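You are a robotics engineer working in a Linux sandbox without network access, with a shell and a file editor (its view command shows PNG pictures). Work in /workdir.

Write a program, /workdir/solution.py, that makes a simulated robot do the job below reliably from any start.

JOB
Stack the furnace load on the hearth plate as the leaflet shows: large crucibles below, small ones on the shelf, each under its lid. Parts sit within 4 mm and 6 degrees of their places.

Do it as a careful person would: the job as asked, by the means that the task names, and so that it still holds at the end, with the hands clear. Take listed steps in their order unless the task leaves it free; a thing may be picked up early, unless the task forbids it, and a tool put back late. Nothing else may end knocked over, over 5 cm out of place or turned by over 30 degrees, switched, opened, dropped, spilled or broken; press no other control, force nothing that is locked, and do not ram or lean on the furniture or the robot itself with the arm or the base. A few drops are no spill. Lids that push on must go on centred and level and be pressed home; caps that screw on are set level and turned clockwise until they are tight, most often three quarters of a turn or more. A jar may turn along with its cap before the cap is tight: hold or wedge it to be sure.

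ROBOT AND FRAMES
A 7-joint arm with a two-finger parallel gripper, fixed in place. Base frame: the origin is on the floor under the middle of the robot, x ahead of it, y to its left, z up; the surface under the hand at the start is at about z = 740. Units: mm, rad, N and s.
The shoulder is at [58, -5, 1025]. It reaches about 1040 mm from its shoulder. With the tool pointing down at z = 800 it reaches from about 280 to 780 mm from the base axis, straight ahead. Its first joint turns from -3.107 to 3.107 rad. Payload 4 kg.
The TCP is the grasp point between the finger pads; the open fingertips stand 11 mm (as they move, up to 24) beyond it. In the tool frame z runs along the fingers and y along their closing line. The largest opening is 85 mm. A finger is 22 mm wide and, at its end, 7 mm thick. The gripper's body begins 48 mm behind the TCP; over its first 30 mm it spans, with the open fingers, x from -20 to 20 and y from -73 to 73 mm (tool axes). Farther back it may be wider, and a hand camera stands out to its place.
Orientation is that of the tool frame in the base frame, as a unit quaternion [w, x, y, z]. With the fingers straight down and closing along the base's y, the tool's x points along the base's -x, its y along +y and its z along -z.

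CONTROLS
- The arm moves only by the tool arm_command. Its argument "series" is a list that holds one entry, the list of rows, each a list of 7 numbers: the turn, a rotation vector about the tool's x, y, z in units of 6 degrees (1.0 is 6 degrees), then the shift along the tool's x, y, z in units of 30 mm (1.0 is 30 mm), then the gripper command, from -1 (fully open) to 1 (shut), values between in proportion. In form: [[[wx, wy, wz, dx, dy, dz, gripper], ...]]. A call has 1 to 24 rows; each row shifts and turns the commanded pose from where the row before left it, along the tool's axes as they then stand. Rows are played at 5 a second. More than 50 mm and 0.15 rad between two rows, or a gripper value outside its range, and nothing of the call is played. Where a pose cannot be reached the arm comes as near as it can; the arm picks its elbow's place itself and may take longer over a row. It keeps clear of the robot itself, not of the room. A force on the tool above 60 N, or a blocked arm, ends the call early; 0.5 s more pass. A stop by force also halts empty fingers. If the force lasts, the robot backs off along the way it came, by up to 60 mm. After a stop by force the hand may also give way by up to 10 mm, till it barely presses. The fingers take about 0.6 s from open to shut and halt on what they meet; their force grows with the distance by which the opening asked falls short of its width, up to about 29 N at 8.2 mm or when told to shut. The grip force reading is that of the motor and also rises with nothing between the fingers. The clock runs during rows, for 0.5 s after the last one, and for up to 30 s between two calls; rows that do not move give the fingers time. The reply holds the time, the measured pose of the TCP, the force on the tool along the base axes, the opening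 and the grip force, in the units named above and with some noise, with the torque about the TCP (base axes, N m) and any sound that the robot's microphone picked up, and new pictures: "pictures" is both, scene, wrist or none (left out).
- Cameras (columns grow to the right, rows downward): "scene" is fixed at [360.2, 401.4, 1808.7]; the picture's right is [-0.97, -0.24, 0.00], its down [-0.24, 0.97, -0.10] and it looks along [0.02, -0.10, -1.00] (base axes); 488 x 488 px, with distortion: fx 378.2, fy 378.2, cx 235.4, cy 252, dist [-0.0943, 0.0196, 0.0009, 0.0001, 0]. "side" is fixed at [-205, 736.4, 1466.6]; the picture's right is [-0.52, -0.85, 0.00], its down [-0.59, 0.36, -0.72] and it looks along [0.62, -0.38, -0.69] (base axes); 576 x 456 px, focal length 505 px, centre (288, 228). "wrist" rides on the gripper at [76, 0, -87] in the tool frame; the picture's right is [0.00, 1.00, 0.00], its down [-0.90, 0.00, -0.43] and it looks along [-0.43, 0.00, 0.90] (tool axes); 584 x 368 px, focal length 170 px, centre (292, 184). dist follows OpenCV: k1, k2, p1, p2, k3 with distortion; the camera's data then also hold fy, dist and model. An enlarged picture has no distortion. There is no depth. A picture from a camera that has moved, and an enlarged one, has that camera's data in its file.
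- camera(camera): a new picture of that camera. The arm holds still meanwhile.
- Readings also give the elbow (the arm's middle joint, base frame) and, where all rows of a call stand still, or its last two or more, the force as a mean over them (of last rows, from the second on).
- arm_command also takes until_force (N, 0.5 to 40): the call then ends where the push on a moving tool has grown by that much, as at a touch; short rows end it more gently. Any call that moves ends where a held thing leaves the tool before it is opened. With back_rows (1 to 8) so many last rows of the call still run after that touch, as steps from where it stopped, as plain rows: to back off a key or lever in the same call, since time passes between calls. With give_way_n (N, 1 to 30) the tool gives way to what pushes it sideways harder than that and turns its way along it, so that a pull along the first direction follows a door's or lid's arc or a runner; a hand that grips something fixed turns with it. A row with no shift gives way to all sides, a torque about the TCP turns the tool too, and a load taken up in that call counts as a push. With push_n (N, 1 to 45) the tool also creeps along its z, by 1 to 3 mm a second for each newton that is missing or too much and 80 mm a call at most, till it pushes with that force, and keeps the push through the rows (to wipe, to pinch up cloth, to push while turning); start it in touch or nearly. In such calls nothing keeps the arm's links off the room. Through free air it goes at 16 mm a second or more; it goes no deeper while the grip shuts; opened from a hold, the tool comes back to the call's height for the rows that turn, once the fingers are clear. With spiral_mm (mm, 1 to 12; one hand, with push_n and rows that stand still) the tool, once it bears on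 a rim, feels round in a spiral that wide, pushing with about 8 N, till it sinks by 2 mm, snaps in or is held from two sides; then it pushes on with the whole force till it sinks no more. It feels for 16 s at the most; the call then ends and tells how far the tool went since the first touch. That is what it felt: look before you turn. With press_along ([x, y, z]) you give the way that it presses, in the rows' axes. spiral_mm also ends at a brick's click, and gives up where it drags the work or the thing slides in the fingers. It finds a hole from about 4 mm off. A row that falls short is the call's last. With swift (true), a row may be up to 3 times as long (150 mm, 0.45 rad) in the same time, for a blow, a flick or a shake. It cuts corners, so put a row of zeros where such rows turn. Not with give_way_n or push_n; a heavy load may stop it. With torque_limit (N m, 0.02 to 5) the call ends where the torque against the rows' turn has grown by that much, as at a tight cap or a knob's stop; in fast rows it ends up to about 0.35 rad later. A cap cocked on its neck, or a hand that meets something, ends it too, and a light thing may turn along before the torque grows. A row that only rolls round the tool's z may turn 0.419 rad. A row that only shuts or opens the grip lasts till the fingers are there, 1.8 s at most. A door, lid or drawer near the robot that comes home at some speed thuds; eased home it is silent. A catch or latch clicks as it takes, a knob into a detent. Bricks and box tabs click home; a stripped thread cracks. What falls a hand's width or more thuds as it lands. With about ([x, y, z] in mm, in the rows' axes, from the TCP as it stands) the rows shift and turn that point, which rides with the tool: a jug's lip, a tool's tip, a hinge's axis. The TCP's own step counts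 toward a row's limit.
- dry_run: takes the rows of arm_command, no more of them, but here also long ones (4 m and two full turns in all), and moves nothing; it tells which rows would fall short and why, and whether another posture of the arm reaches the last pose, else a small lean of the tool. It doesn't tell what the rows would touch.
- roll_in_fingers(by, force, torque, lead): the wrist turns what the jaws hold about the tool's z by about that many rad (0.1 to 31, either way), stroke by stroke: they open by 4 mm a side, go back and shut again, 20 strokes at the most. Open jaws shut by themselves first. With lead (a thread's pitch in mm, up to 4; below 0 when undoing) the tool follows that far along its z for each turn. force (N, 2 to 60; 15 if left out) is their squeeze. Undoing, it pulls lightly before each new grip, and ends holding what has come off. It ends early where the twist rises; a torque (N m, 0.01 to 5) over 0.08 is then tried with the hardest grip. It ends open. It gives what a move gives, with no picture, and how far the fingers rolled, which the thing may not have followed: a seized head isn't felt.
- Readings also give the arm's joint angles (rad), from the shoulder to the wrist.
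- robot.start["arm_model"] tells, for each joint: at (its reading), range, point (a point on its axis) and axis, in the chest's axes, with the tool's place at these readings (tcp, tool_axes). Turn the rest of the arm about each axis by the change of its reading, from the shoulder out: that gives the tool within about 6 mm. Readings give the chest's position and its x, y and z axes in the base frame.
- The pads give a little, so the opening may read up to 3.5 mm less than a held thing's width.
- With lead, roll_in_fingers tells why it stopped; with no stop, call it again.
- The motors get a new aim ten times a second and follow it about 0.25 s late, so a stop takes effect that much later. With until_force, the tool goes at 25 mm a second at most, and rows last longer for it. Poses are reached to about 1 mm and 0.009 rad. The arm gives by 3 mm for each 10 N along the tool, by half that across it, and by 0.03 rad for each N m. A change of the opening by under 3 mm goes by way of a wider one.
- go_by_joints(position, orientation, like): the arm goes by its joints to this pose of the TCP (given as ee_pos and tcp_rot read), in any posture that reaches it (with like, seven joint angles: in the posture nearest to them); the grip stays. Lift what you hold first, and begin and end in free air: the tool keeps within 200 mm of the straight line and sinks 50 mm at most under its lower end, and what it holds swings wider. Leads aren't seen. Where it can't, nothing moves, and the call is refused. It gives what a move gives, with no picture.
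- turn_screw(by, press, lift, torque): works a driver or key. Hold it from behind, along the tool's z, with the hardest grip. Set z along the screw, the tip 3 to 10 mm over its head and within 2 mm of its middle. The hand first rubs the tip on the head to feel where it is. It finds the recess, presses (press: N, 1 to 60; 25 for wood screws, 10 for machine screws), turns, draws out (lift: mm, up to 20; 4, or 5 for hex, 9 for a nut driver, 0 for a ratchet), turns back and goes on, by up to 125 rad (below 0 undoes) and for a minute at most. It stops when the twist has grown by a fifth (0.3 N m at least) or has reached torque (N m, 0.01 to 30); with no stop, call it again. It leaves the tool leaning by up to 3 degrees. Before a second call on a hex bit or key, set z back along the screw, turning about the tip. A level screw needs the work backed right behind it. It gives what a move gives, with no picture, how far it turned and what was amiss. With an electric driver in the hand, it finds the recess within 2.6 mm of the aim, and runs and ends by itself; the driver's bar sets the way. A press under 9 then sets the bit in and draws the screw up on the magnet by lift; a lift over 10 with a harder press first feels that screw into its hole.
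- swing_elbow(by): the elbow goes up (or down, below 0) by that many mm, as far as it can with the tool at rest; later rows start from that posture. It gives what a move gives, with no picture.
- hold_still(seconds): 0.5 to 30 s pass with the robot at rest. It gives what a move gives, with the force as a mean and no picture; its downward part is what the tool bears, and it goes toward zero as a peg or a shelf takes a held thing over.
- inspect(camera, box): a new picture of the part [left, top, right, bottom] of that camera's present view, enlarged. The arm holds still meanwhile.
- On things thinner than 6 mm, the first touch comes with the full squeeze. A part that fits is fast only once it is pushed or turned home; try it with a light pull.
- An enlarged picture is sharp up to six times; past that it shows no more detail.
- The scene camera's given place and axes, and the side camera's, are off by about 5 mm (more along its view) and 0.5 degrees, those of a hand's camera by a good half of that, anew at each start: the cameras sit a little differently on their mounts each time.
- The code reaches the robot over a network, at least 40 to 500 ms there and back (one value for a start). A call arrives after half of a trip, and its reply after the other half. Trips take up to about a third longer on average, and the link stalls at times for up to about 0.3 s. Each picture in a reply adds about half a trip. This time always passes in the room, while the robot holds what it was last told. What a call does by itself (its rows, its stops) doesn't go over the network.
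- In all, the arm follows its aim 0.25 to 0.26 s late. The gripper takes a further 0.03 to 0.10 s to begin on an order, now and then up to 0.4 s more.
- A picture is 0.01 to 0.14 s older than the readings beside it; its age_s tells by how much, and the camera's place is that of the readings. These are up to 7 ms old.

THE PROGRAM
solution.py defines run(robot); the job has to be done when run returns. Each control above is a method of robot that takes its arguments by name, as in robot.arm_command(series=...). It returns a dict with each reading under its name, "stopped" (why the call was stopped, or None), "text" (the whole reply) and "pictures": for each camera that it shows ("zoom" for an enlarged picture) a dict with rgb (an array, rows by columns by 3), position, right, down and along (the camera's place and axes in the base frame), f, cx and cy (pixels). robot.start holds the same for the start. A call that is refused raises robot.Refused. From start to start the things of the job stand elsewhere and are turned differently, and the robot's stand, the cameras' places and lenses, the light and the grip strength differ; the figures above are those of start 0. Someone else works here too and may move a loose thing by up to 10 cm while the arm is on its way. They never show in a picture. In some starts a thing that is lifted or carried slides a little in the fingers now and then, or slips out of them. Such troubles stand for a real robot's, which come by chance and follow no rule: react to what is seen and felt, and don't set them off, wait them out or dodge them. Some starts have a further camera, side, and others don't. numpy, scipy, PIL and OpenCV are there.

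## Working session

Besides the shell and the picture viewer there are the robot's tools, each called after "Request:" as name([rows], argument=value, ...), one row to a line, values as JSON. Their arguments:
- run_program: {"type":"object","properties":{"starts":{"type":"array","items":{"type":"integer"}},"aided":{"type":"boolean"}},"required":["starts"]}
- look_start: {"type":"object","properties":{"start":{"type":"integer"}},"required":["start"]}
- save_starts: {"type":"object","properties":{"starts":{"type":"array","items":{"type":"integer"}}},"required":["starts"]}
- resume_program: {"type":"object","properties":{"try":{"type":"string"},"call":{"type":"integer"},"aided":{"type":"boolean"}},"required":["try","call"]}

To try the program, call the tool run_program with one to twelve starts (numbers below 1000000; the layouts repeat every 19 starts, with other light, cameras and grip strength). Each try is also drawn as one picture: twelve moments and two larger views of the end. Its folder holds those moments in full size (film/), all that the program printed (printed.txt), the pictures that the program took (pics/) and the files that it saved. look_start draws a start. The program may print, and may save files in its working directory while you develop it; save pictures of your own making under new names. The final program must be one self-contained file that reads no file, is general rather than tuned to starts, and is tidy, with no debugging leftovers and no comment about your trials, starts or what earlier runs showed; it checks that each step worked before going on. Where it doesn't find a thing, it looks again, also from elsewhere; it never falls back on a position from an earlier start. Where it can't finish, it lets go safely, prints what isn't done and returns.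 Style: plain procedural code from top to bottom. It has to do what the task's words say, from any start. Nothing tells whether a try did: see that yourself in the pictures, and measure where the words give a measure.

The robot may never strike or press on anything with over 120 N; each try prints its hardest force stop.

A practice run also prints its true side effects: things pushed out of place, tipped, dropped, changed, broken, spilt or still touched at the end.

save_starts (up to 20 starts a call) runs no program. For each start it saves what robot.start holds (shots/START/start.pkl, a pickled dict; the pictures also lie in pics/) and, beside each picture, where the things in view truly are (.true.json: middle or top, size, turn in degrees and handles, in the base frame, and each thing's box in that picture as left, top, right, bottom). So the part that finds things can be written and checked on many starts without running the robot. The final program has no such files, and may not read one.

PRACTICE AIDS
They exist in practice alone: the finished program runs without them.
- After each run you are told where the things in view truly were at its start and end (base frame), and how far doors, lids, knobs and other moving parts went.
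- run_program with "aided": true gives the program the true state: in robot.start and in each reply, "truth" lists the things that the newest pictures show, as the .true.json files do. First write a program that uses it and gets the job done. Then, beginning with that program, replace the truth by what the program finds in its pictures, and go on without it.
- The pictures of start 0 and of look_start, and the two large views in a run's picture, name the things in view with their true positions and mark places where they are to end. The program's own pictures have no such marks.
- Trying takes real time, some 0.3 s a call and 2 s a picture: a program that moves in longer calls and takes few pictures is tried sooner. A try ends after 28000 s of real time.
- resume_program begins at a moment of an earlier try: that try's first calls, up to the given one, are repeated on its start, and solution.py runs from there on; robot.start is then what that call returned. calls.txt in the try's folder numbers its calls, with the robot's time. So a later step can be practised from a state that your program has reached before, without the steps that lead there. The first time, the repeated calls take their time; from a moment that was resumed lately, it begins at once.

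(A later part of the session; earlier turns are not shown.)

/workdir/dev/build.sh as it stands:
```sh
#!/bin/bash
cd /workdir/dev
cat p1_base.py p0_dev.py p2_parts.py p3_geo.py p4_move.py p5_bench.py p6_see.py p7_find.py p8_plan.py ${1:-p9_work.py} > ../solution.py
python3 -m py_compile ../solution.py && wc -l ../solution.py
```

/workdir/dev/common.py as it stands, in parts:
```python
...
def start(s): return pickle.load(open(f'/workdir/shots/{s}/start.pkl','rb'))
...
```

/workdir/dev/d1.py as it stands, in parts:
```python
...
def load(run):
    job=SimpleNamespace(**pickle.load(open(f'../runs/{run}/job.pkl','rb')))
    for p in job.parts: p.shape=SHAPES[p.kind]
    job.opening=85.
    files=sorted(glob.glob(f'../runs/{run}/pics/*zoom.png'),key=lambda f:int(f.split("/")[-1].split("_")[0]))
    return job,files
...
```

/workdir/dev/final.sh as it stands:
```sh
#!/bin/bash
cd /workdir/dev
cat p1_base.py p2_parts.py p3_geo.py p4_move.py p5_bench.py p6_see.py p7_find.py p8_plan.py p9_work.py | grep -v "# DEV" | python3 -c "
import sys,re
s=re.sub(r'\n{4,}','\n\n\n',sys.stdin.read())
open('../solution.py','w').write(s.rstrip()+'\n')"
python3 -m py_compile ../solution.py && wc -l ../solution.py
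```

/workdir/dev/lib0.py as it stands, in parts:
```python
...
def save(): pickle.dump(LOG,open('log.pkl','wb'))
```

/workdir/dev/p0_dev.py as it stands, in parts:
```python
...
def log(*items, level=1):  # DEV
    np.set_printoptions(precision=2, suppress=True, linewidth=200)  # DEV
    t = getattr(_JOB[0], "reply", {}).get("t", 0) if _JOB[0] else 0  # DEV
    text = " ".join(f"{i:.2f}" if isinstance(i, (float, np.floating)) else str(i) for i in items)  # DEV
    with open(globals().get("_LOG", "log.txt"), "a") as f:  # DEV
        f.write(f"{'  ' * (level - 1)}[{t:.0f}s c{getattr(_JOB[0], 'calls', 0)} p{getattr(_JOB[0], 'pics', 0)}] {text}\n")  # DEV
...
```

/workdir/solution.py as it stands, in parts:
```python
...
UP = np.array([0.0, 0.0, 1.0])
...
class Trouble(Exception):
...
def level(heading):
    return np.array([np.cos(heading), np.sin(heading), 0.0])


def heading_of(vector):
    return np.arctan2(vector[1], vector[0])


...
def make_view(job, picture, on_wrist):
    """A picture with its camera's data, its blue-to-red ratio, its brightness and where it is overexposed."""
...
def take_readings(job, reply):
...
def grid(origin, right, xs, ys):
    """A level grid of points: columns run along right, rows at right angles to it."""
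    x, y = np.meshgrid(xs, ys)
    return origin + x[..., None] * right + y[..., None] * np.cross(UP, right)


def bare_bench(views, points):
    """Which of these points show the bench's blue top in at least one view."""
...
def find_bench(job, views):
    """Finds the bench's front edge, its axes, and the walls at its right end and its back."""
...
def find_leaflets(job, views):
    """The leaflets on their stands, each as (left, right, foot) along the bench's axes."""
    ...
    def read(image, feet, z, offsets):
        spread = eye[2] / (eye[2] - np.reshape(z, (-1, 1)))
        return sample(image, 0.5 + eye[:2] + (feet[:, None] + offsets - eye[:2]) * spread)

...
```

Request:
run_program(starts=[3001,3002,3003,3004,3005,3006,3007,3008,3009,3010])

```text
start 3001: the program ran to its end; ended at 645 s after 545 calls; force stops 0; side effects: none; picture: runs/017_start3001/film.png
truly, at the start (base frame, mm): hearth plate middle [472.0, 350.0, 750.0], turned -42.0 degrees; furnace shelf middle [352.0, 245.0, 754.0], turned -38.0 degrees; shelf prop middle [480.0, 508.0, 782.0], turned 138.0 degrees; shelf prop middle [321.0, 552.0, 782.0], turned -174.0 degrees; shelf prop middle [620.0, 342.0, 782.0], turned -71.0 degrees; large crucible middle [356.0, 489.0, 760.0], turned 15.0 degrees; large crucible lid middle [112.0, 417.0, 750.0], turned -62.0 degrees; large crucible middle [230.0, 320.0, 760.0], turned 52.0 degrees; large crucible lid middle [208.0, 402.0, 750.0], turned 169.0 degrees; large crucible middle [583.0, 399.0, 760.0], turned 66.0 degrees; large crucible lid middle [406.0, 641.0, 750.0], turned -21.0 degrees; large crucible middle [282.0, 513.0, 760.0], turned -129.0 degrees; large crucible lid middle [240.0, 465.0, 750.0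], turned 35.0 degrees; small crucible middle [517.0, 183.0, 758.0], turned 73.0 degrees; small crucible lid middle [507.0, 71.0, 750.0], turned -32.0 degrees; small crucible middle [610.0, 236.0, 758.0], turned -119.0 degrees
truly, at the end (base frame, mm): hearth plate middle [472.0, 350.0, 750.0], turned -42.0 degrees; furnace shelf middle [472.0, 351.0, 840.0], turned -42.0 degrees; shelf prop middle [531.0, 296.0, 794.0], turned 123.0 degrees; shelf prop middle [386.0, 373.0, 794.0], turned 126.0 degrees; shelf prop middle [440.0, 434.0, 794.0], turned -11.0 degrees; large crucible middle [517.0, 353.0, 772.0], turned -60.0 degrees; large crucible lid middle [475.0, 305.0, 796.0], turned -122.0 degrees; large crucible middle [474.0, 305.0, 772.0], turned 7.0 degrees; large crucible lid middle [427.0, 348.0, 796.0], turned 139.0 degrees; large crucible middle [470.0, 395.0, 772.0], turned 36.0 degrees; large crucible lid middle [518.0, 353.0, 796.0], turned -36.0 degrees; large crucible middle [426.0, 347.0, 772.0], turned -160.0 degrees; large crucible lid middle [471.0, 395.0, 796.0], turned 5.0 degrees; small crucible middle [470.0, 397.0, 849.0], turned 73.0 degrees; small crucible lid middle [426.0, 348.0, 871.0], turned -2.0 degrees; small crucible middle [518.0, 354.0, 849.0], turned -104.0 degrees
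The furnace load is stacked.

start 3002: the program ran to its end; ended at 680 s after 566 calls; force stops 0; side effects: none; picture: runs/017_start3002/film.png
truly, at the start (base frame, mm): hearth plate middle [444.0, 427.0, 750.0], turned -45.0 degrees; furnace shelf middle [326.0, 334.0, 754.0], turned -48.0 degrees; shelf prop middle [449.0, 590.0, 782.0], turned -147.0 degrees; shelf prop middle [623.0, 439.0, 782.0], turned 120.0 degrees; shelf prop middle [370.0, 693.0, 782.0], turned -1.0 degrees; large crucible middle [160.0, 422.0, 760.0], turned -66.0 degrees; large crucible lid middle [215.0, 454.0, 750.0], turned 40.0 degrees; large crucible middle [194.0, 569.0, 760.0], turned 44.0 degrees; large crucible lid middle [87.0, 503.0, 750.0], turned 73.0 degrees; large crucible middle [301.0, 541.0, 760.0], turned 49.0 degrees; large crucible lid middle [353.0, 604.0, 750.0], turned 162.0 degrees; large crucible middle [304.0, 644.0, 760.0], turned -131.0 degrees; large crucible lid middle [253.0, 607.0, 750.0], turned 42.0 degrees; small crucible middle [545.0, 185.0, 758.0], turned 1.0 degrees; small crucible lid middle [501.0, 225.0, 750.0], turned 176.0 degrees; small crucible middle [616.0, 107.0, 758.0], turned 25.0 degrees
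truly, at the end (base frame, mm): hearth plate middle [444.0, 427.0, 750.0], turned -45.0 degrees; furnace shelf middle [444.0, 426.0, 840.0], turned -46.0 degrees; shelf prop middle [418.0, 514.0, 794.0], turned -117.0 degrees; shelf prop middle [358.0, 455.0, 794.0], turned -177.0 degrees; shelf prop middle [500.0, 370.0, 794.0], turned -16.0 degrees; large crucible middle [445.0, 382.0, 772.0], turned -36.0 degrees; large crucible lid middle [445.0, 473.0, 796.0], turned 10.0 degrees; large crucible middle [399.0, 428.0, 772.0], turned 13.0 degrees; large crucible lid middle [445.0, 383.0, 796.0], turned 28.0 degrees; large crucible middle [445.0, 472.0, 772.0], turned 34.0 degrees; large crucible lid middle [399.0, 429.0, 796.0], turned 147.0 degrees; large crucible middle [490.0, 426.0, 772.0], turned -116.0 degrees; large crucible lid middle [490.0, 427.0, 796.0], turned 12.0 degrees; small crucible middle [398.0, 427.0, 849.0], turned 30.0 degrees; small crucible lid middle [489.0, 426.0, 871.0], turned -169.0 degrees; small crucible middle [444.0, 381.0, 849.0], turned 54.0 degrees
The furnace load is stacked.

start 3003: the program ran to its end; ended at 805 s after 539 calls; force stops 0; side effects: none; picture: runs/017_start3003/film.png
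truly, at the start (base frame, mm): hearth plate middle [558.0, 334.0, 750.0], turned -44.0 degrees; furnace shelf middle [487.0, 196.0, 754.0], turned -43.0 degrees; shelf prop middle [567.0, 500.0, 782.0], turned -156.0 degrees; shelf prop middle [619.0, 440.0, 782.0], turned 39.0 degrees; shelf prop middle [669.0, 223.0, 782.0], turned 24.0 degrees; large crucible middle [315.0, 277.0, 760.0], turned -42.0 degrees; large crucible lid middle [379.0, 339.0, 750.0], turned 28.0 degrees; large crucible middle [224.0, 375.0, 760.0], turned 150.0 degrees; large crucible lid middle [306.0, 390.0, 750.0], turned -71.0 degrees; large crucible middle [393.0, 435.0, 760.0], turned -28.0 degrees; large crucible lid middle [439.0, 519.0, 750.0], turned -34.0 degrees; large crucible middle [335.0, 491.0, 760.0], turned 83.0 degrees; large crucible lid middle [463.0, 658.0, 750.0], turned 100.0 degrees; small crucible middle [633.0, 86.0, 758.0], turned 128.0 degrees; small crucible lid middle [639.0, -47.0, 750.0], turned -114.0 degrees; small crucible middle [641.0, 160.0, 758.0], turned 22.0 degrees
truly, at the end (base frame, mm): hearth plate middle [558.0, 334.0, 750.0], turned -44.0 degrees; furnace shelf middle [559.0, 334.0, 840.0], turned -43.0 degrees; shelf prop middle [616.0, 278.0, 794.0], turned -171.0 degrees; shelf prop middle [472.0, 359.0, 794.0], turned -7.0 degrees; shelf prop middle [530.0, 420.0, 794.0], turned 99.0 degrees; large crucible middle [514.0, 334.0, 772.0], turned -56.0 degrees; large crucible lid middle [558.0, 379.0, 796.0], turned 14.0 degrees; large crucible middle [559.0, 290.0, 772.0], turned 89.0 degrees; large crucible lid middle [558.0, 289.0, 796.0], turned -101.0 degrees; large crucible middle [558.0, 379.0, 772.0], turned -43.0 degrees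; large crucible lid middle [604.0, 334.0, 796.0], turned -65.0 degrees; large crucible middle [603.0, 334.0, 772.0], turned 23.0 degrees; large crucible lid middle [514.0, 334.0, 796.0], turned 69.0 degrees; small crucible middle [559.0, 289.0, 849.0], turned 157.0 degrees; small crucible lid middle [604.0, 335.0, 871.0], turned -84.0 degrees; small crucible middle [557.0, 379.0, 849.0], turned 52.0 degrees
The furnace load is stacked.

start 3004: the program ran to its end; ended at 792 s after 550 calls; force stops 0; side effects: none; picture: runs/017_start3004/film.png
truly, at the start (base frame, mm): hearth plate middle [395.0, 555.0, 750.0], turned -40.0 degrees; furnace shelf middle [282.0, 409.0, 754.0], turned -38.0 degrees; shelf prop middle [340.0, 702.0, 782.0], turned -120.0 degrees; shelf prop middle [503.0, 368.0, 782.0], turned -65.0 degrees; shelf prop middle [470.0, 324.0, 782.0], turned -53.0 degrees; large crucible middle [63.0, 570.0, 760.0], turned 66.0 degrees; large crucible lid middle [174.0, 531.0, 750.0], turned -168.0 degrees; large crucible middle [121.0, 619.0, 760.0], turned -40.0 degrees; large crucible lid middle [-11.0, 615.0, 750.0], turned -23.0 degrees; large crucible middle [234.0, 600.0, 760.0], turned 23.0 degrees; large crucible lid middle [276.0, 651.0, 750.0], turned 33.0 degrees; large crucible middle [276.0, 790.0, 760.0], turned -102.0 degrees; large crucible lid middle [240.0, 727.0, 750.0], turned -8.0 degrees; small crucible middle [636.0, 277.0, 758.0], turned -22.0 degrees; small crucible lid middle [388.0, 316.0, 750.0], turned -47.0 degrees; small crucible middle [518.0, 448.0, 758.0], turned 132.0 degrees
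truly, at the end (base frame, mm): hearth plate middle [395.0, 555.0, 750.0], turned -40.0 degrees; furnace shelf middle [395.0, 555.0, 840.0], turned -40.0 degrees; shelf prop middle [362.0, 639.0, 794.0], turned -120.0 degrees; shelf prop middle [457.0, 503.0, 794.0], turned -65.0 degrees; shelf prop middle [306.0, 575.0, 794.0], turned 22.0 degrees; large crucible middle [399.0, 509.0, 772.0], turned 66.0 degrees; large crucible lid middle [391.0, 598.0, 796.0], turned 177.0 degrees; large crucible middle [350.0, 551.0, 772.0], turned -70.0 degrees; large crucible lid middle [441.0, 561.0, 796.0], turned -53.0 degrees; large crucible middle [391.0, 599.0, 772.0], turned 18.0 degrees; large crucible lid middle [351.0, 552.0, 796.0], turned 18.0 degrees; large crucible middle [440.0, 560.0, 772.0], turned -40.0 degrees; large crucible lid middle [398.0, 509.0, 796.0], turned -23.0 degrees; small crucible middle [400.0, 511.0, 849.0], turned 8.0 degrees; small crucible lid middle [400.0, 511.0, 871.0], turned -32.0 degrees; small crucible middle [391.0, 601.0, 849.0], turned 98.0 degrees
The furnace load is stacked.

start 3005: the program ran to its end; ended at 643 s after 537 calls; force stops 0; side effects: none; picture: runs/017_start3005/film.png
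truly, at the start (base frame, mm): hearth plate middle [405.0, 467.0, 750.0], turned -45.0 degrees; furnace shelf middle [298.0, 378.0, 754.0], turned -45.0 degrees; shelf prop middle [520.0, 387.0, 782.0], turned 168.0 degrees; shelf prop middle [375.0, 274.0, 782.0], turned 129.0 degrees; shelf prop middle [488.0, 556.0, 782.0], turned 74.0 degrees; large crucible middle [178.0, 454.0, 760.0], turned 43.0 degrees; large crucible lid middle [196.0, 557.0, 750.0], turned 64.0 degrees; large crucible middle [227.0, 662.0, 760.0], turned 179.0 degrees; large crucible lid middle [375.0, 643.0, 750.0], turned -103.0 degrees; large crucible middle [287.0, 618.0, 760.0], turned -58.0 degrees; large crucible lid middle [39.0, 570.0, 750.0], turned -45.0 degrees; large crucible middle [296.0, 734.0, 760.0], turned -8.0 degrees; large crucible lid middle [129.0, 522.0, 750.0], turned 3.0 degrees; small crucible middle [525.0, 299.0, 758.0], turned -151.0 degrees; small crucible lid middle [693.0, 338.0, 750.0], turned 33.0 degrees; small crucible middle [742.0, 457.0, 758.0], turned -82.0 degrees
truly, at the end (base frame, mm): hearth plate middle [405.0, 467.0, 750.0], turned -45.0 degrees; furnace shelf middle [404.0, 467.0, 840.0], turned -45.0 degrees; shelf prop middle [319.0, 495.0, 794.0], turned -87.0 degrees; shelf prop middle [379.0, 554.0, 794.0], turned 174.0 degrees; shelf prop middle [462.0, 411.0, 794.0], turned 74.0 degrees; large crucible middle [360.0, 469.0, 772.0], turned 28.0 degrees; large crucible lid middle [406.0, 422.0, 796.0], turned 34.0 degrees; large crucible middle [450.0, 467.0, 772.0], turned 179.0 degrees; large crucible lid middle [405.0, 513.0, 796.0], turned -103.0 degrees; large crucible middle [404.0, 513.0, 772.0], turned -73.0 degrees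; large crucible lid middle [360.0, 469.0, 796.0], turned -75.0 degrees; large crucible middle [405.0, 422.0, 772.0], turned -99.0 degrees; large crucible lid middle [450.0, 468.0, 796.0], turned -27.0 degrees; small crucible middle [449.0, 467.0, 849.0], turned -136.0 degrees; small crucible lid middle [404.0, 512.0, 871.0], turned 63.0 degrees; small crucible middle [404.0, 423.0, 849.0], turned -52.0 degrees
The furnace load is stacked.

start 3006: the program ran to its end; ended at 2 s after 1 calls; force stops 0; side effects: none; picture: runs/017_start3006/film.png
truly, at the start (base frame, mm): hearth plate middle [432.0, 520.0, 750.0], turned -47.0 degrees; furnace shelf middle [359.0, 375.0, 754.0], turned -53.0 degrees; shelf prop middle [432.0, 654.0, 782.0], turned -141.0 degrees; shelf prop middle [703.0, 333.0, 782.0], turned -108.0 degrees; shelf prop middle [578.0, 350.0, 782.0], turned -66.0 degrees; large crucible middle [43.0, 611.0, 760.0], turned 80.0 degrees; large crucible lid middle [270.0, 500.0, 750.0], turned 111.0 degrees; large crucible middle [196.0, 611.0, 760.0], turned -67.0 degrees; large crucible lid middle [169.0, 529.0, 750.0], turned -103.0 degrees; large crucible middle [288.0, 626.0, 760.0], turned 49.0 degrees; large crucible lid middle [362.0, 660.0, 750.0], turned 35.0 degrees; large crucible middle [310.0, 725.0, 760.0], turned 62.0 degrees; large crucible lid middle [254.0, 683.0, 750.0], turned 29.0 degrees; small crucible middle [445.0, 238.0, 758.0], turned 2.0 degrees; small crucible lid middle [614.0, 505.0, 750.0], turned -101.0 degrees; small crucible middle [655.0, 455.0, 758.0], turned -142.0 degrees
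truly, at the end (base frame, mm): hearth plate middle [432.0, 520.0, 750.0], turned -47.0 degrees; furnace shelf middle [359.0, 375.0, 754.0], turned -53.0 degrees; shelf prop middle [432.0, 654.0, 782.0], turned -141.0 degrees; shelf prop middle [703.0, 333.0, 782.0], turned -108.0 degrees; shelf prop middle [578.0, 350.0, 782.0], turned -66.0 degrees; large crucible middle [43.0, 611.0, 760.0], turned 80.0 degrees; large crucible lid middle [270.0, 500.0, 750.0], turned 111.0 degrees; large crucible middle [196.0, 611.0, 760.0], turned -67.0 degrees; large crucible lid middle [169.0, 529.0, 750.0], turned -103.0 degrees; large crucible middle [288.0, 626.0, 760.0], turned 49.0 degrees; large crucible lid middle [362.0, 660.0, 750.0], turned 35.0 degrees; large crucible middle [310.0, 725.0, 760.0], turned 62.0 degrees; large crucible lid middle [254.0, 683.0, 750.0], turned 29.0 degrees; small crucible middle [445.0, 238.0, 758.0], turned 2.0 degrees; small crucible lid middle [614.0, 505.0, 750.0], turned -101.0 degrees; small crucible middle [655.0, 455.0, 758.0], turned -142.0 degrees
Stopped: not enough values to unpack (expected 2, got 0). Steps not done: large crucible, large lid, prop, shelf, small crucible, small lid.

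start 3007: the program ran to its end; ended at 354 s after 348 calls; force stops 0; side effects: none; picture: runs/017_start3007/film.png
truly, at the start (base frame, mm): hearth plate middle [384.0, 429.0, 750.0], turned -49.0 degrees; furnace shelf middle [290.0, 305.0, 754.0], turned -38.0 degrees; shelf prop middle [347.0, 630.0, 782.0], turned 89.0 degrees; shelf prop middle [338.0, 691.0, 782.0], turned -68.0 degrees; shelf prop middle [417.0, 189.0, 782.0], turned 162.0 degrees; large crucible middle [174.0, 388.0, 760.0], turned 120.0 degrees; large crucible lid middle [202.0, 461.0, 750.0], turned 139.0 degrees; large crucible middle [171.0, 530.0, 760.0], turned 31.0 degrees; large crucible lid middle [130.0, 449.0, 750.0], turned 53.0 degrees; large crucible middle [266.0, 506.0, 760.0], turned 45.0 degrees; large crucible lid middle [302.0, 574.0, 750.0], turned -179.0 degrees; large crucible middle [267.0, 634.0, 760.0], turned 40.0 degrees; large crucible lid middle [225.0, 590.0, 750.0], turned 44.0 degrees; small crucible middle [429.0, 90.0, 758.0], turned -91.0 degrees; small crucible lid middle [501.0, 333.0, 750.0], turned -91.0 degrees; small crucible middle [468.0, 259.0, 758.0], turned -14.0 degrees
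truly, at the end (base frame, mm): hearth plate middle [384.0, 429.0, 750.0], turned -49.0 degrees; furnace shelf middle [290.0, 305.0, 754.0], turned -38.0 degrees; shelf prop middle [347.0, 630.0, 782.0], turned 89.0 degrees; shelf prop middle [338.0, 691.0, 782.0], turned -68.0 degrees; shelf prop middle [417.0, 189.0, 782.0], turned 162.0 degrees; large crucible middle [174.0, 388.0, 760.0], turned 120.0 degrees; large crucible lid middle [202.0, 461.0, 750.0], turned 139.0 degrees; large crucible middle [171.0, 530.0, 760.0], turned 31.0 degrees; large crucible lid middle [130.0, 449.0, 750.0], turned 53.0 degrees; large crucible middle [266.0, 506.0, 760.0], turned 45.0 degrees; large crucible lid middle [302.0, 574.0, 750.0], turned -179.0 degrees; large crucible middle [267.0, 634.0, 760.0], turned 40.0 degrees; large crucible lid middle [225.0, 590.0, 750.0], turned 44.0 degrees; small crucible middle [429.0, 90.0, 758.0], turned -91.0 degrees; small crucible lid middle [501.0, 333.0, 750.0], turned -91.0 degrees; small crucible middle [468.0, 259.0, 758.0], turned -14.0 degrees
Stopped: not every large crucible could be put in its place. Steps not done: large crucible, large lid, prop, shelf, small crucible, small lid.

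start 3008: the program ran to its end; ended at 704 s after 590 calls; force stops 0; side effects: none; picture: runs/017_start3008/film.png
truly, at the start (base frame, mm): hearth plate middle [428.0, 519.0, 750.0], turned -47.0 degrees; furnace shelf middle [310.0, 424.0, 754.0], turned -40.0 degrees; shelf prop middle [452.0, 680.0, 782.0], turned 99.0 degrees; shelf prop middle [607.0, 335.0, 782.0], turned -138.0 degrees; shelf prop middle [535.0, 415.0, 782.0], turned 51.0 degrees; large crucible middle [129.0, 522.0, 760.0], turned -147.0 degrees; large crucible lid middle [256.0, 566.0, 750.0], turned 45.0 degrees; large crucible middle [172.0, 579.0, 760.0], turned -162.0 degrees; large crucible lid middle [37.0, 608.0, 750.0], turned 117.0 degrees; large crucible middle [306.0, 613.0, 760.0], turned -101.0 degrees; large crucible lid middle [224.0, 641.0, 750.0], turned -51.0 degrees; large crucible middle [322.0, 762.0, 760.0], turned 135.0 degrees; large crucible lid middle [283.0, 686.0, 750.0], turned -29.0 degrees; small crucible middle [534.0, 567.0, 758.0], turned 128.0 degrees; small crucible lid middle [496.0, 178.0, 750.0], turned 76.0 degrees; small crucible middle [504.0, 274.0, 758.0], turned -11.0 degrees
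truly, at the end (base frame, mm): hearth plate middle [428.0, 519.0, 750.0], turned -47.0 degrees; furnace shelf middle [427.0, 519.0, 840.0], turned -48.0 degrees; shelf prop middle [483.0, 460.0, 794.0], turned 113.0 degrees; shelf prop middle [406.0, 607.0, 794.0], turned -94.0 degrees; shelf prop middle [342.0, 550.0, 794.0], turned 156.0 degrees; large crucible middle [425.0, 474.0, 772.0], turned -147.0 degrees; large crucible lid middle [472.0, 519.0, 796.0], turned 17.0 degrees; large crucible middle [382.0, 522.0, 772.0], turned 180.0 degrees; large crucible lid middle [425.0, 475.0, 796.0], turned 73.0 degrees; large crucible middle [431.0, 564.0, 772.0], turned -117.0 degrees; large crucible lid middle [381.0, 523.0, 796.0], turned -66.0 degrees; large crucible middle [472.0, 518.0, 772.0], turned 165.0 degrees; large crucible lid middle [431.0, 563.0, 796.0], turned -43.0 degrees; small crucible middle [430.0, 564.0, 849.0], turned 131.0 degrees; small crucible lid middle [382.0, 521.0, 871.0], turned 107.0 degrees; small crucible middle [382.0, 521.0, 849.0], turned 4.0 degrees
The furnace load is stacked.

start 3009: the program ran to its end; ended at 617 s after 528 calls; force stops 0; side effects: none; picture: runs/017_start3009/film.png
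truly, at the start (base frame, mm): hearth plate middle [555.0, 392.0, 750.0], turned -65.0 degrees; furnace shelf middle [425.0, 266.0, 754.0], turned -53.0 degrees; shelf prop middle [458.0, 601.0, 782.0], turned 54.0 degrees; shelf prop middle [417.0, 507.0, 782.0], turned 12.0 degrees; shelf prop middle [723.0, 326.0, 782.0], turned -177.0 degrees; large crucible middle [319.0, 378.0, 760.0], turned -88.0 degrees; large crucible lid middle [359.0, 450.0, 750.0], turned -64.0 degrees; large crucible middle [231.0, 458.0, 760.0], turned 129.0 degrees; large crucible lid middle [221.0, 381.0, 750.0], turned 54.0 degrees; large crucible middle [332.0, 519.0, 760.0], turned -71.0 degrees; large crucible lid middle [133.0, 469.0, 750.0], turned -130.0 degrees; large crucible middle [363.0, 581.0, 760.0], turned 49.0 degrees; large crucible lid middle [493.0, 547.0, 750.0], turned -50.0 degrees; small crucible middle [473.0, 97.0, 758.0], turned -134.0 degrees; small crucible lid middle [558.0, 129.0, 750.0], turned -115.0 degrees; small crucible middle [642.0, 170.0, 758.0], turned -51.0 degrees
truly, at the end (base frame, mm): hearth plate middle [555.0, 392.0, 750.0], turned -65.0 degrees; furnace shelf middle [555.0, 392.0, 840.0], turned -65.0 degrees; shelf prop middle [589.0, 319.0, 794.0], turned 24.0 degrees; shelf prop middle [560.0, 483.0, 794.0], turned 27.0 degrees; shelf prop middle [483.0, 447.0, 794.0], turned -117.0 degrees; large crucible middle [572.0, 435.0, 772.0], turned -103.0 degrees; large crucible lid middle [598.0, 377.0, 796.0], turned -94.0 degrees; large crucible middle [540.0, 349.0, 772.0], turned 114.0 degrees; large crucible lid middle [572.0, 434.0, 796.0], turned 38.0 degrees; large crucible middle [598.0, 377.0, 772.0], turned -85.0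 degrees; large crucible lid middle [513.0, 407.0, 796.0], turned -161.0 degrees; large crucible middle [513.0, 407.0, 772.0], turned 35.0 degrees; large crucible lid middle [541.0, 349.0, 796.0], turned -96.0 degrees; small crucible middle [514.0, 407.0, 849.0], turned -118.0 degrees; small crucible lid middle [598.0, 376.0, 871.0], turned -100.0 degrees; small crucible middle [598.0, 376.0, 849.0], turned -36.0 degrees
The furnace load is stacked.

start 3010: the program ran to its end; ended at 381 s after 363 calls; force stops 0; side effects: none; picture: runs/017_start3010/film.png
truly, at the start (base frame, mm): hearth plate middle [460.0, 360.0, 750.0], turned -39.0 degrees; furnace shelf middle [341.0, 263.0, 754.0], turned -46.0 degrees; shelf prop middle [441.0, 547.0, 782.0], turned 23.0 degrees; shelf prop middle [366.0, 519.0, 782.0], turned -111.0 degrees; shelf prop middle [508.0, 469.0, 782.0], turned 6.0 degrees; large crucible middle [169.0, 393.0, 760.0], turned 157.0 degrees; large crucible lid middle [272.0, 407.0, 750.0], turned 98.0 degrees; large crucible middle [195.0, 471.0, 760.0], turned -101.0 degrees; large crucible lid middle [31.0, 491.0, 750.0], turned -46.0 degrees; large crucible middle [314.0, 461.0, 760.0], turned 51.0 degrees; large crucible lid middle [365.0, 687.0, 750.0], turned -159.0 degrees; large crucible middle [394.0, 579.0, 760.0], turned 154.0 degrees; large crucible lid middle [262.0, 536.0, 750.0], turned -21.0 degrees; small crucible middle [624.0, 144.0, 758.0], turned -65.0 degrees; small crucible lid middle [592.0, 185.0, 750.0], turned 22.0 degrees; small crucible middle [600.0, 13.0, 758.0], turned -57.0 degrees
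truly, at the end (base frame, mm): hearth plate middle [460.0, 360.0, 750.0], turned -39.0 degrees; furnace shelf middle [341.0, 263.0, 754.0], turned -46.0 degrees; shelf prop middle [441.0, 547.0, 782.0], turned 23.0 degrees; shelf prop middle [366.0, 519.0, 782.0], turned -111.0 degrees; shelf prop middle [508.0, 469.0, 782.0], turned 6.0 degrees; large crucible middle [169.0, 393.0, 760.0], turned 157.0 degrees; large crucible lid middle [272.0, 407.0, 750.0], turned 98.0 degrees; large crucible middle [195.0, 471.0, 760.0], turned -101.0 degrees; large crucible lid middle [31.0, 491.0, 750.0], turned -46.0 degrees; large crucible middle [314.0, 461.0, 760.0], turned 51.0 degrees; large crucible lid middle [365.0, 687.0, 750.0], turned -159.0 degrees; large crucible middle [394.0, 579.0, 760.0], turned 154.0 degrees; large crucible lid middle [262.0, 536.0, 750.0], turned -21.0 degrees; small crucible middle [624.0, 144.0, 758.0], turned -65.0 degrees; small crucible lid middle [592.0, 185.0, 750.0], turned 22.0 degrees; small crucible middle [600.0, 13.0, 758.0], turned -57.0 degrees
Stopped: not every large crucible could be put in its place. Steps not done: large crucible, large lid, prop, shelf, small crucible, small lid.
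```

```bash
cd /workdir; for s in 3006 3007 3010; do ls runs/017_start$s/pics | head -8 | tr '\n' ' '; ls runs/017_start$s/pics | wc -l; done; cd dev; python3 - <<'E'
import glob,numpy as np,common
from PIL import Image
ims=[]
for s in (3006,3007,3010):
    ims.append(np.array(Image.open(sorted(glob.glob(f'../runs/017_start{s}/film/00*'))[0]).convert('RGB').resize((488,488))))
Image.fromarray(np.hstack(ims)).save('/tmp/a.png')
E
```

```text
000_scene.json 000_scene.png 000_side.json 000_side.png 000_wrist.json 000_wrist.png 6
000_scene.json 000_scene.png 000_side.json 000_side.png 000_wrist.json 000_wrist.png 005_zoom.json 005_zoom.png 148
000_scene.json 000_scene.png 000_side.json 000_side.png 000_wrist.json 000_wrist.png 005_zoom.json 005_zoom.png 156
```

Request:
save_starts(starts=[3006,3007,3010])

```text
shots/3006: start.pkl, pics/000_scene.true.json, pics/000_wrist.true.json, pics/000_side.true.json
shots/3007: start.pkl, pics/000_scene.true.json, pics/000_wrist.true.json, pics/000_side.true.json
shots/3010: start.pkl, pics/000_scene.true.json, pics/000_wrist.true.json, pics/000_side.true.json
```

```bash
cd /workdir/dev; ./build.sh; cat > d8.py <<'E'
import sys,pickle,glob
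_LOG='/tmp/log.txt'
exec(open('../solution.py').read())
def bench_of(s):
    st=pickle.load(open(f'../shots/{s}/start.pkl','rb'))
    job=SimpleNamespace(grip=-1.0, mount=np.zeros(6), table=740.0, parts=[], hearth=None, load=None, blocks=0)
    take_readings(job,st)
    first=[make_view(job,p,n=='wrist') for n,p in st['pictures'].items()]
    return job,first,st
if __name__=='__main__':
  ims=[]
  for s in sys.argv[1:]:
    job,first,st=bench_of(s)
    find_bench(job,first);find_leaflets(job,first)
    print(s,np.degrees(heading_of(job.ahead)).round(1),np.round([job.front,job.back,job.wall]),np.round(job.leaflets).tolist())
    steps=np.arange(-1300.,1300,4);pts=grid(740*UP,level(0),steps,steps)
    row=[cv2.resize(p['rgb'],(int(300*p['rgb'].shape[1]/p['rgb'].shape[0]),300)) for n,p in sorted(st['pictures'].items())]
    b=np.zeros((650,650,3),np.uint8)
    for i,v in enumerate(first): b[...,i]=bare_bench([v],pts)*255
    row.append(cv2.resize(b[::-1],(300,300)))
    r=np.hstack(row);ims.append(np.pad(r,((0,0),(0,1460-r.shape[1]),(0,0))))
  cv2.imwrite('/tmp/a.png',np.vstack(ims)[...,::-1])
E
python3 d8.py 3006 3007 3010; python3 -c "
import pickle;print(list(pickle.load(open('../shots/3006/start.pkl','rb'))['pictures']))"; ./final.sh
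```

```text
1633 ../solution.py
3006 45.2 [ 419. 1040.  397.] [[-1003.0, -382.0, 837.0], [-262.0, 155.0, 846.0]]
3007 45.2 [323. 940. 448.] [[-952.0, -337.0, 741.0], [-214.0, 209.0, 747.0]]
3010 45.0 [325. 953. 501.] [[-899.0, -302.0, 749.0], [-164.0, 253.0, 749.0]]
['scene', 'wrist', 'side']
1563 ../solution.py
```

View /tmp/a.png

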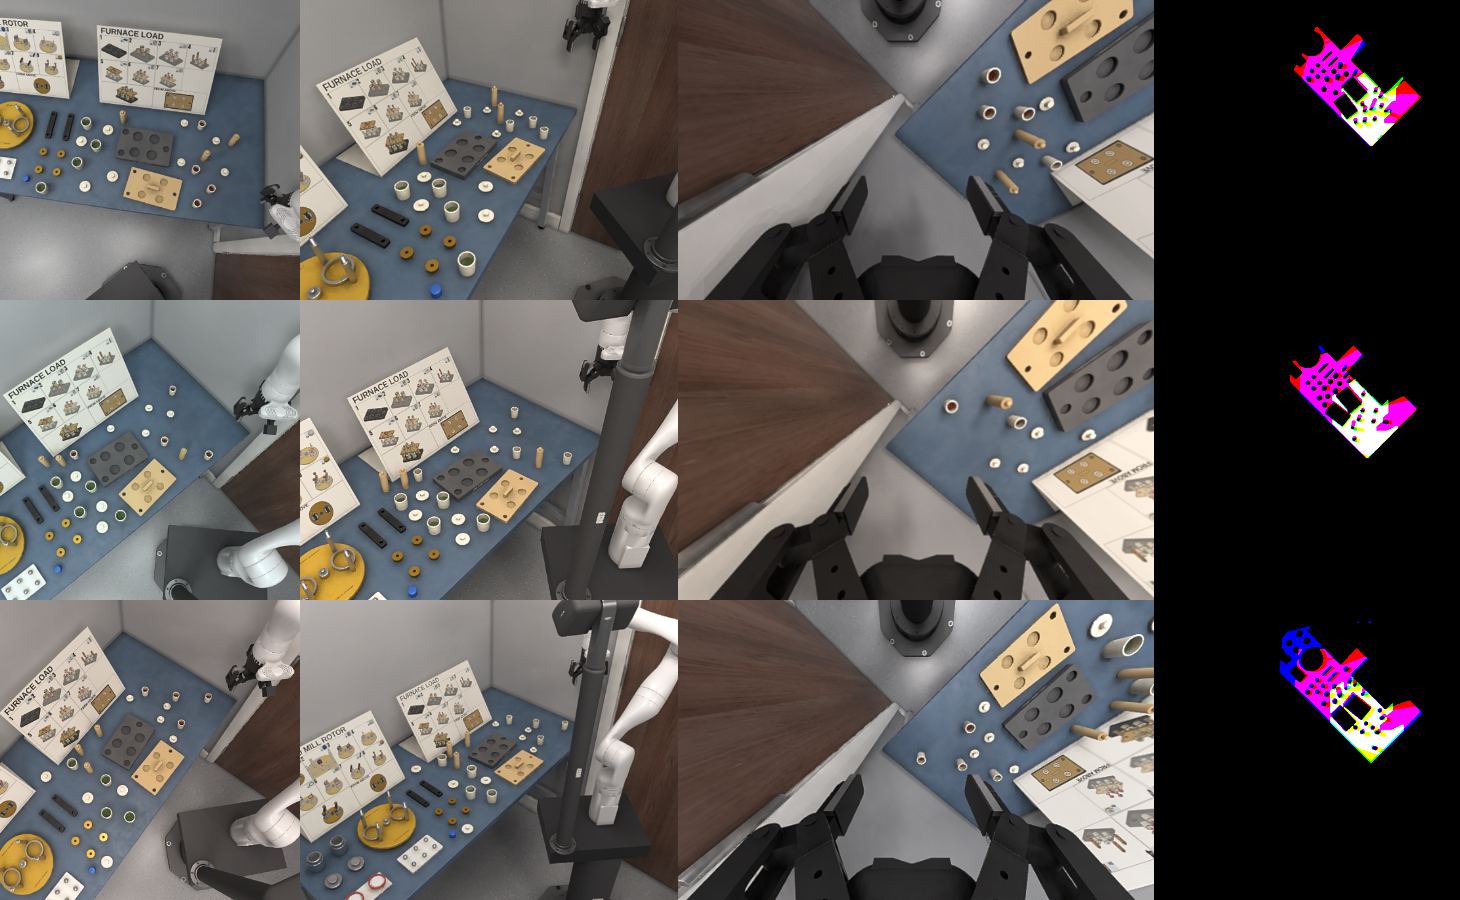

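```bash
cd /workdir/dev; wc -l p*.py; cat p8_plan.py
```

```text
    20 p0_dev.py
    40 p1_base.py
    51 p2_parts.py
   138 p3_geo.py
    74 p4_move.py
    74 p5_bench.py
   249 p6_see.py
   195 p7_find.py
   140 p7_old.py
   207 p8_old.py
   266 p8_plan.py
   510 p9_drop.py
    20 p9_drop_tail.py
    13 p9_hand.py
    12 p9_survey.py
   526 p9_work.py
   220 p9_work_old.py
  2755 total
# ---------------------------------------------------------------- planning

def reach_margin(tcp, axes):
    """About how far a pose lies inside what the arm reaches with ease; below 0 it lies outside."""
    arm = tcp - WRIST_TO_TCP * axes[:, 2] - SHOULDER
    span, out = np.linalg.norm(arm), level(heading_of(arm))
    droop = np.arccos(np.clip((span ** 2 + FOREARM ** 2 - UPPER_ARM ** 2) / (2 * span * FOREARM), -1, 1))
    pitch = np.arctan2(arm[2], flat(arm)) - droop
    along = (np.cos(pitch) * out + np.sin(pitch) * UP) @ axes[:, 2]
    under = (np.sin(pitch) * out - np.cos(pitch) * UP) @ axes[:, 2]
    return min(718 - span, span - 300, 200 * (under - 0.3), 200 * (along + 0.4),
               200 * (2.3 - abs(side_angle(tcp, axes))))


def box_points(low, high, pitch):
    steps = [np.linspace(a, b, int(np.ceil((b - a) / pitch)) + 1) for a, b in zip(low, high)]
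    points = np.stack(np.meshgrid(*steps), -1).reshape(-1, 3)
    return points[((points == low) | (points == high)).any(1)]


def hand_points(opening):
    """Points on the fingers, the hand, its camera and the wrist, in the tool frame."""
    boxes = [*hand_boxes(opening), *np.array(HAND_BOXES, float)]
    return np.concatenate([box_points(low, high, 4.5 if high[2] > -20 else 9.0) for low, high in boxes]
                          + [ring(0, 0, z, radius, np.arange(28) * np.pi / 14)[0] for radius, z in HAND_RINGS])


def room_distance(job, points, skip=None):
    """How far each point is from the bench, the fixtures and the parts; 30 mm at the most."""
    distance = np.minimum(np.minimum(points[..., 2] - job.table, fixture_distance(job, points)), 30.0)
    for part in job.parts:
        if part is not skip:
            near = points[..., 2] < part.foot[2] + part.shape.height + 30
            near[near] = flat(points[near] - middle_of(part)) < max(part.shape.radius, part.shape.height / 2) + 30
            distance[near] = np.minimum(distance[near], part_distance(part, points[near]))
    return distance


def clutter_distance(job, points):
    cell = ((points - job.cells[0, 0]) @ np.column_stack([job.ahead, job.right]) / CELL).round().astype(int)
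    rows, columns = np.moveaxis(np.clip(cell, 0, np.array(job.clutter.shape) - 1), -1, 0)
    return np.min([np.hypot(gaps[rows, columns], np.maximum(points[..., 2] - job.table - height, 0))
                   for height, gaps in job.clutter_gaps], 0)


def cruising_pose(job, pose, cloud):
    """The pose raised until all of cloud (tool frame) is above whatever may stand around there."""
    tcp, axes = pose
    tops = [part.foot[2] + part.shape.height for part in job.parts
            if part is not job.load and flat(part.foot - tcp) < part.shape.radius + 90]
    lowest = max(tops + [job.table + SHAPES["prop"].height]) + 16
    return at_height(tcp, max(tcp[2], lowest - (cloud @ axes[2]).min())), axes


def way_is_clear(job, poses, cloud, berth):
    for start, goal in zip(poses, poses[1:]):
        swing = abs(side_angle(*goal) - side_angle(*start))
        for share in np.linspace(0, 1, 2 + int(np.linalg.norm(goal[0] - start[0]) / 20 + swing * 5))[1:]:
            tcp, axes = pose_between(start, goal, share)
            points = tcp + cloud @ axes.T
            if reach_margin(tcp, axes) < min(-6, reach_margin(*start)):
                return False
            if min(room_distance(job, points, job.load).min(), clutter_distance(job, points).min()) < berth:
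                return False
    return True


def moving_points(job):
    """Points on the hand and its load, in the tool frame."""
    clouds = [hand_points(job.opening)]
    if job.load:
        corners = (np.concatenate(hulls(job.load)) - job.tcp) @ job.axes
        clouds.append(box_points(corners.min(0), corners.max(0), 9.0) if job.load.kind in PLATES else corners)
    return np.concatenate(clouds)


def travel(job, pose):
    """Goes up, over and round all obstacles to the cruising height above a pose. Tells whether it got there."""
    cloud = moving_points(job)
    start, goal = cruising_pose(job, (job.tcp, job.axes), cloud), cruising_pose(job, pose, cloud)
    detours = [[(tcp + rise * UP - pull * job.ahead, axes)]
               for tcp, axes in (start, pose_between(start, goal, 0.5), goal)
               for pull in (0, 70, 140, 240, -80) for rise in (0, 35, 80, 170)]
    detours.sort(key=lambda via: np.linalg.norm(via[0][0] - start[0]) + np.linalg.norm(via[0][0] - goal[0]))
    detours = [[]] + detours
    for berth in (12.0, 5.0, 1.5):
        via = next((via for via in detours if way_is_clear(job, [start, *via, goal], cloud, berth)), None)
        if via is not None:
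            log("travel", goal[0], "via", [v[0] for v in via], berth, level=2)  # DEV
            for stop in [start, *via, goal]:
                if (stop is goal or np.linalg.norm(stop[0] - job.tcp) > 3) and not move(job, *stop):
                    return False
                raise_elbow(job)
            return True
    log("NO WAY", start[0], goal[0])  # DEV
    return False


def grasp_pose(shape, foot, heading, lean, width):
    axes = hand_axes(heading, lean)
    tips = shape.grip + 11 * abs(np.sin(lean))
    return foot + shape.pinch * UP + axes[:, 2] * ((shape.pinch - tips) / np.cos(lean) - fingertip(width)), axes


def upright_foot(part):
    """Where the part's foot would be if it stood upright, with the piece that is gripped where it is now."""
    height = (part.shape.grip + part.shape.height) / 2
    return on_part(part, [0, 0, height]) - height * UP


def make_seat(support, offset, depth):
    """A place for a part: its foot's offset in the support's frame, and how deep it sinks in there."""
    return SimpleNamespace(support=support, offset=offset, depth=depth, checked=False)


def seat_foot(seat):
    return on_part(seat.support, seat.offset)


def bench_seat(foot, heading=0.0):
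    return make_seat(SimpleNamespace(kind="bench", foot=foot, axes=turn(heading * UP)), np.zeros(3), 0.0)


def pose_merit(job, pose, cloud, part, foot):
    """How good a pose is for gripping or leaving a part at foot; minus infinity if it won't do."""
    tcp, axes = pose
    load_bottom = ((foot - tcp) @ axes)[None]
    margin = min(reach_margin(*pose), reach_margin(*cruising_pose(job, pose, load_bottom)))
    if margin < 0:
        return -np.inf
    points = tcp + cloud @ axes.T
    clearance = room_distance(job, points, part).min()
    if clearance < 1.0:
        return -np.inf
    eye = tcp + axes @ CAMERA_PLACE + 25 * UP
    sight = room_distance(job, foot + np.linspace(0.2, 0.8, 12)[:, None] * (eye - foot), part).min()
    return (min(clearance, clutter_distance(job, points).min() + 1, 9) + 0.1 * min(sight, 15)
            + 0.04 * min(margin, 40) - 0.7 * abs(side_angle(tcp, axes)))


def plan_transfer(job, part, seat):
    """The best way to hold a part so that it can be both picked up and set on the seat, or None."""
    shape = part.shape
    if part.kind == "shelf":
        own, there = heading_of(part.axes[:, 0]), heading_of(seat.support.axes[:, 0])
        holds = [(2 * HANDLE_HALF[1 - k % 2], [own + k * np.pi / 2], [there + k * np.pi / 2], 5.0 * (k % 2))
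                 for k in range(4)]
    else:
        holds = [(shape.width, HEADINGS, HEADINGS, 0.0)]
    best, plan = -8.0, None
    for width, pick_headings, place_headings, cost in holds:
        ends = ((upright_foot(part), hand_points(width + APPROACH_GAP), pick_headings),
                (seat_foot(seat), hand_points(width + RELEASE_GAP), place_headings))
        for lean in LEANS:
            handicap = cost + (14 if lean < 0 else 9) * abs(lean)
            if best > 2 * 12 - handicap:
                continue
            (pick_merit, pick), (place_merit, place) = (
                max((pose_merit(job, grasp_pose(shape, foot, h, lean, width), cloud, part, foot), h) for h in headings)
                for foot, cloud, headings in ends)
            if pick_merit + place_merit - handicap > best:
                best = pick_merit + place_merit - handicap
                plan = SimpleNamespace(part=part, seat=seat, width=width, lean=lean, pick=pick, place=place)
                plan.dev = (pick_merit, place_merit)  # DEV
    return plan


def easy_to_grip(job, part, foot):
    """Whether the hand has ample room to grip a round part that stands at foot."""
    shape, cloud = part.shape, hand_points(part.shape.width + APPROACH_GAP)
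    return any(pose_merit(job, grasp_pose(shape, foot, heading, lean, shape.width), cloud, part, foot) > 6.0
               for lean in LEANS[:6] for heading in HEADINGS)


def finished_stack(job):
    """The parts as they will stand on the hearth plate in the end."""
    parts = [job.hearth]
    for kind, support_kind, places, rise, _ in STEPS:
        parts += [make_part(kind, on_part(support, (x, y, rise)), heading_of(job.hearth.axes[:, 0]))
                  for support in parts if support.kind == support_kind for x, y in places]
    return parts


def open_spots(job, part):
    """Spots of bare bench, nearest to the part first, where it will be easy to grip also with the stack finished."""
    others = [other for other in loose_parts(job) if other is not part]
    later = SimpleNamespace(**{**vars(job), "parts": finished_stack(job) + others})
    bare = cv2.erode(job.was_bare.astype(np.uint8), np.ones((19, 19), np.uint8), borderValue=0)
    spots = job.cells[::9, ::9][bare[::9, ::9] > 0] * (1, 1, 0) + job.table * UP
    room = np.min([part_distance(other, spots + 5 * UP) for other in later.parts], 0)
    spots = spots[(room > 50) & (flat(spots - SHOULDER) < 640)]
    return (spot for spot in spots[np.argsort(flat(spots - part.foot))] if easy_to_grip(later, part, spot))


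def plan_aside(job, part, away_from):
    """A plan that takes a round part to an open spot of the bench, well away from a given part, or None."""
    spot = next((spot for spot in open_spots(job, part) if flat(spot - away_from.foot) > 130), None)
    return None if spot is None else plan_transfer(job, part, bench_seat(spot))


def look_at(job, target, distance=340.0, turned=0.0, slant=0.17):
    """Takes the camera to where it sees the target from above, or as nearly so as the arm can."""
    cloud = moving_points(job)
    options = [(abs(lean - slant) + 0.4 * abs(extra) + abs(far - distance) / 300, lean, extra, far)
               for lean in np.arange(-0.3, 0.9, 0.08) for extra in np.arange(-1.2, 1.3, 0.3)
               for far in (distance, distance - 40, distance + 50)]
    for _, lean, extra, far in sorted(options):
        axes = hand_axes(heading_of(job.ahead) + turned + extra, lean)
        tcp = target - axes @ (far * np.array([-0.174, 0.0, 0.985]) + CAMERA_PLACE)
        pose = cruising_pose(job, (tcp, axes), cloud)
        if reach_margin(*pose) > 10 and room_distance(job, pose[0] + cloud @ axes.T, job.load).min() > 25:
            return travel(job, pose)
    return False


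def picture_of_bench(job, middle, half):
    across, along = half[0] * job.axes[:, 1], half[1] * level(hand_heading(job.axes))
    view = close_up(job, np.array([middle + across, middle - across, middle + along, middle - along]))
    view.middle = middle
    return view


def scan_bench(job, offset=0.0):
    """Pictures of the bench within the arm's reach, tile by tile."""
    columns = np.linspace(-380, job.wall - 150, int(np.ceil((job.wall + 230) / 230)) + 1) - offset
    tiles = [(u, 140 + offset) for u in columns] + [(u, 380 - offset) for u in columns[::-1]]
    views = []
    for u, v in tiles:
        middle = u * job.right + (job.front + v) * job.ahead + job.table * UP
        if look_at(job, middle):
            views.append(picture_of_bench(job, middle, (270, 170)))
    return views


def survey(job):
    """Finds the bench, the plates and the loose parts, and calibrates the wrist camera on the hearth plate."""
    first = [make_view(job, picture, name == "wrist") for name, picture in job.robot.start["pictures"].items()]
    job.wrist_view = next(view for view in first if view.on_wrist)
    find_bench(job, first)
    find_leaflets(job, first)
    across, depth = np.arange(-800, job.wall, CELL), np.arange(job.front + 8, job.back, CELL)
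    job.cells = grid(job.table * UP, job.right, across, depth)
    job.clutter, job.was_bare = np.zeros((2, *job.cells.shape[:2]), bool)
    update_clutter(job, [])
    for offset in (0.0, 70.0):
        views = scan_bench(job, offset)
        learn_bench_colour(job, views)
        find_leaflets(job, first + views)
        job.hearth = spot_plate(job, views, "hearth plate")
        if job.hearth is None:
            continue
        job.parts = [job.hearth]
        close = [close_up(job, hulls(job.hearth)[0])
                 for turned, slant in ((-1.3, 0.0), (0.0, 0.5), (1.3, 0.0), (0.0, -0.1))
                 if look_at(job, job.hearth.foot + 20 * UP, 230.0, turned, slant)]
        update_parts(job, views)
        if calibrate(job, views + close):
            job.parts = [job.hearth]
            job.clutter[:] = job.was_bare[:] = False
            update_parts(job, views)
            if lacking(job):
                update_parts(job, scan_bench(job, 45.0))
            return
    raise Trouble("the hearth plate was not found")
```

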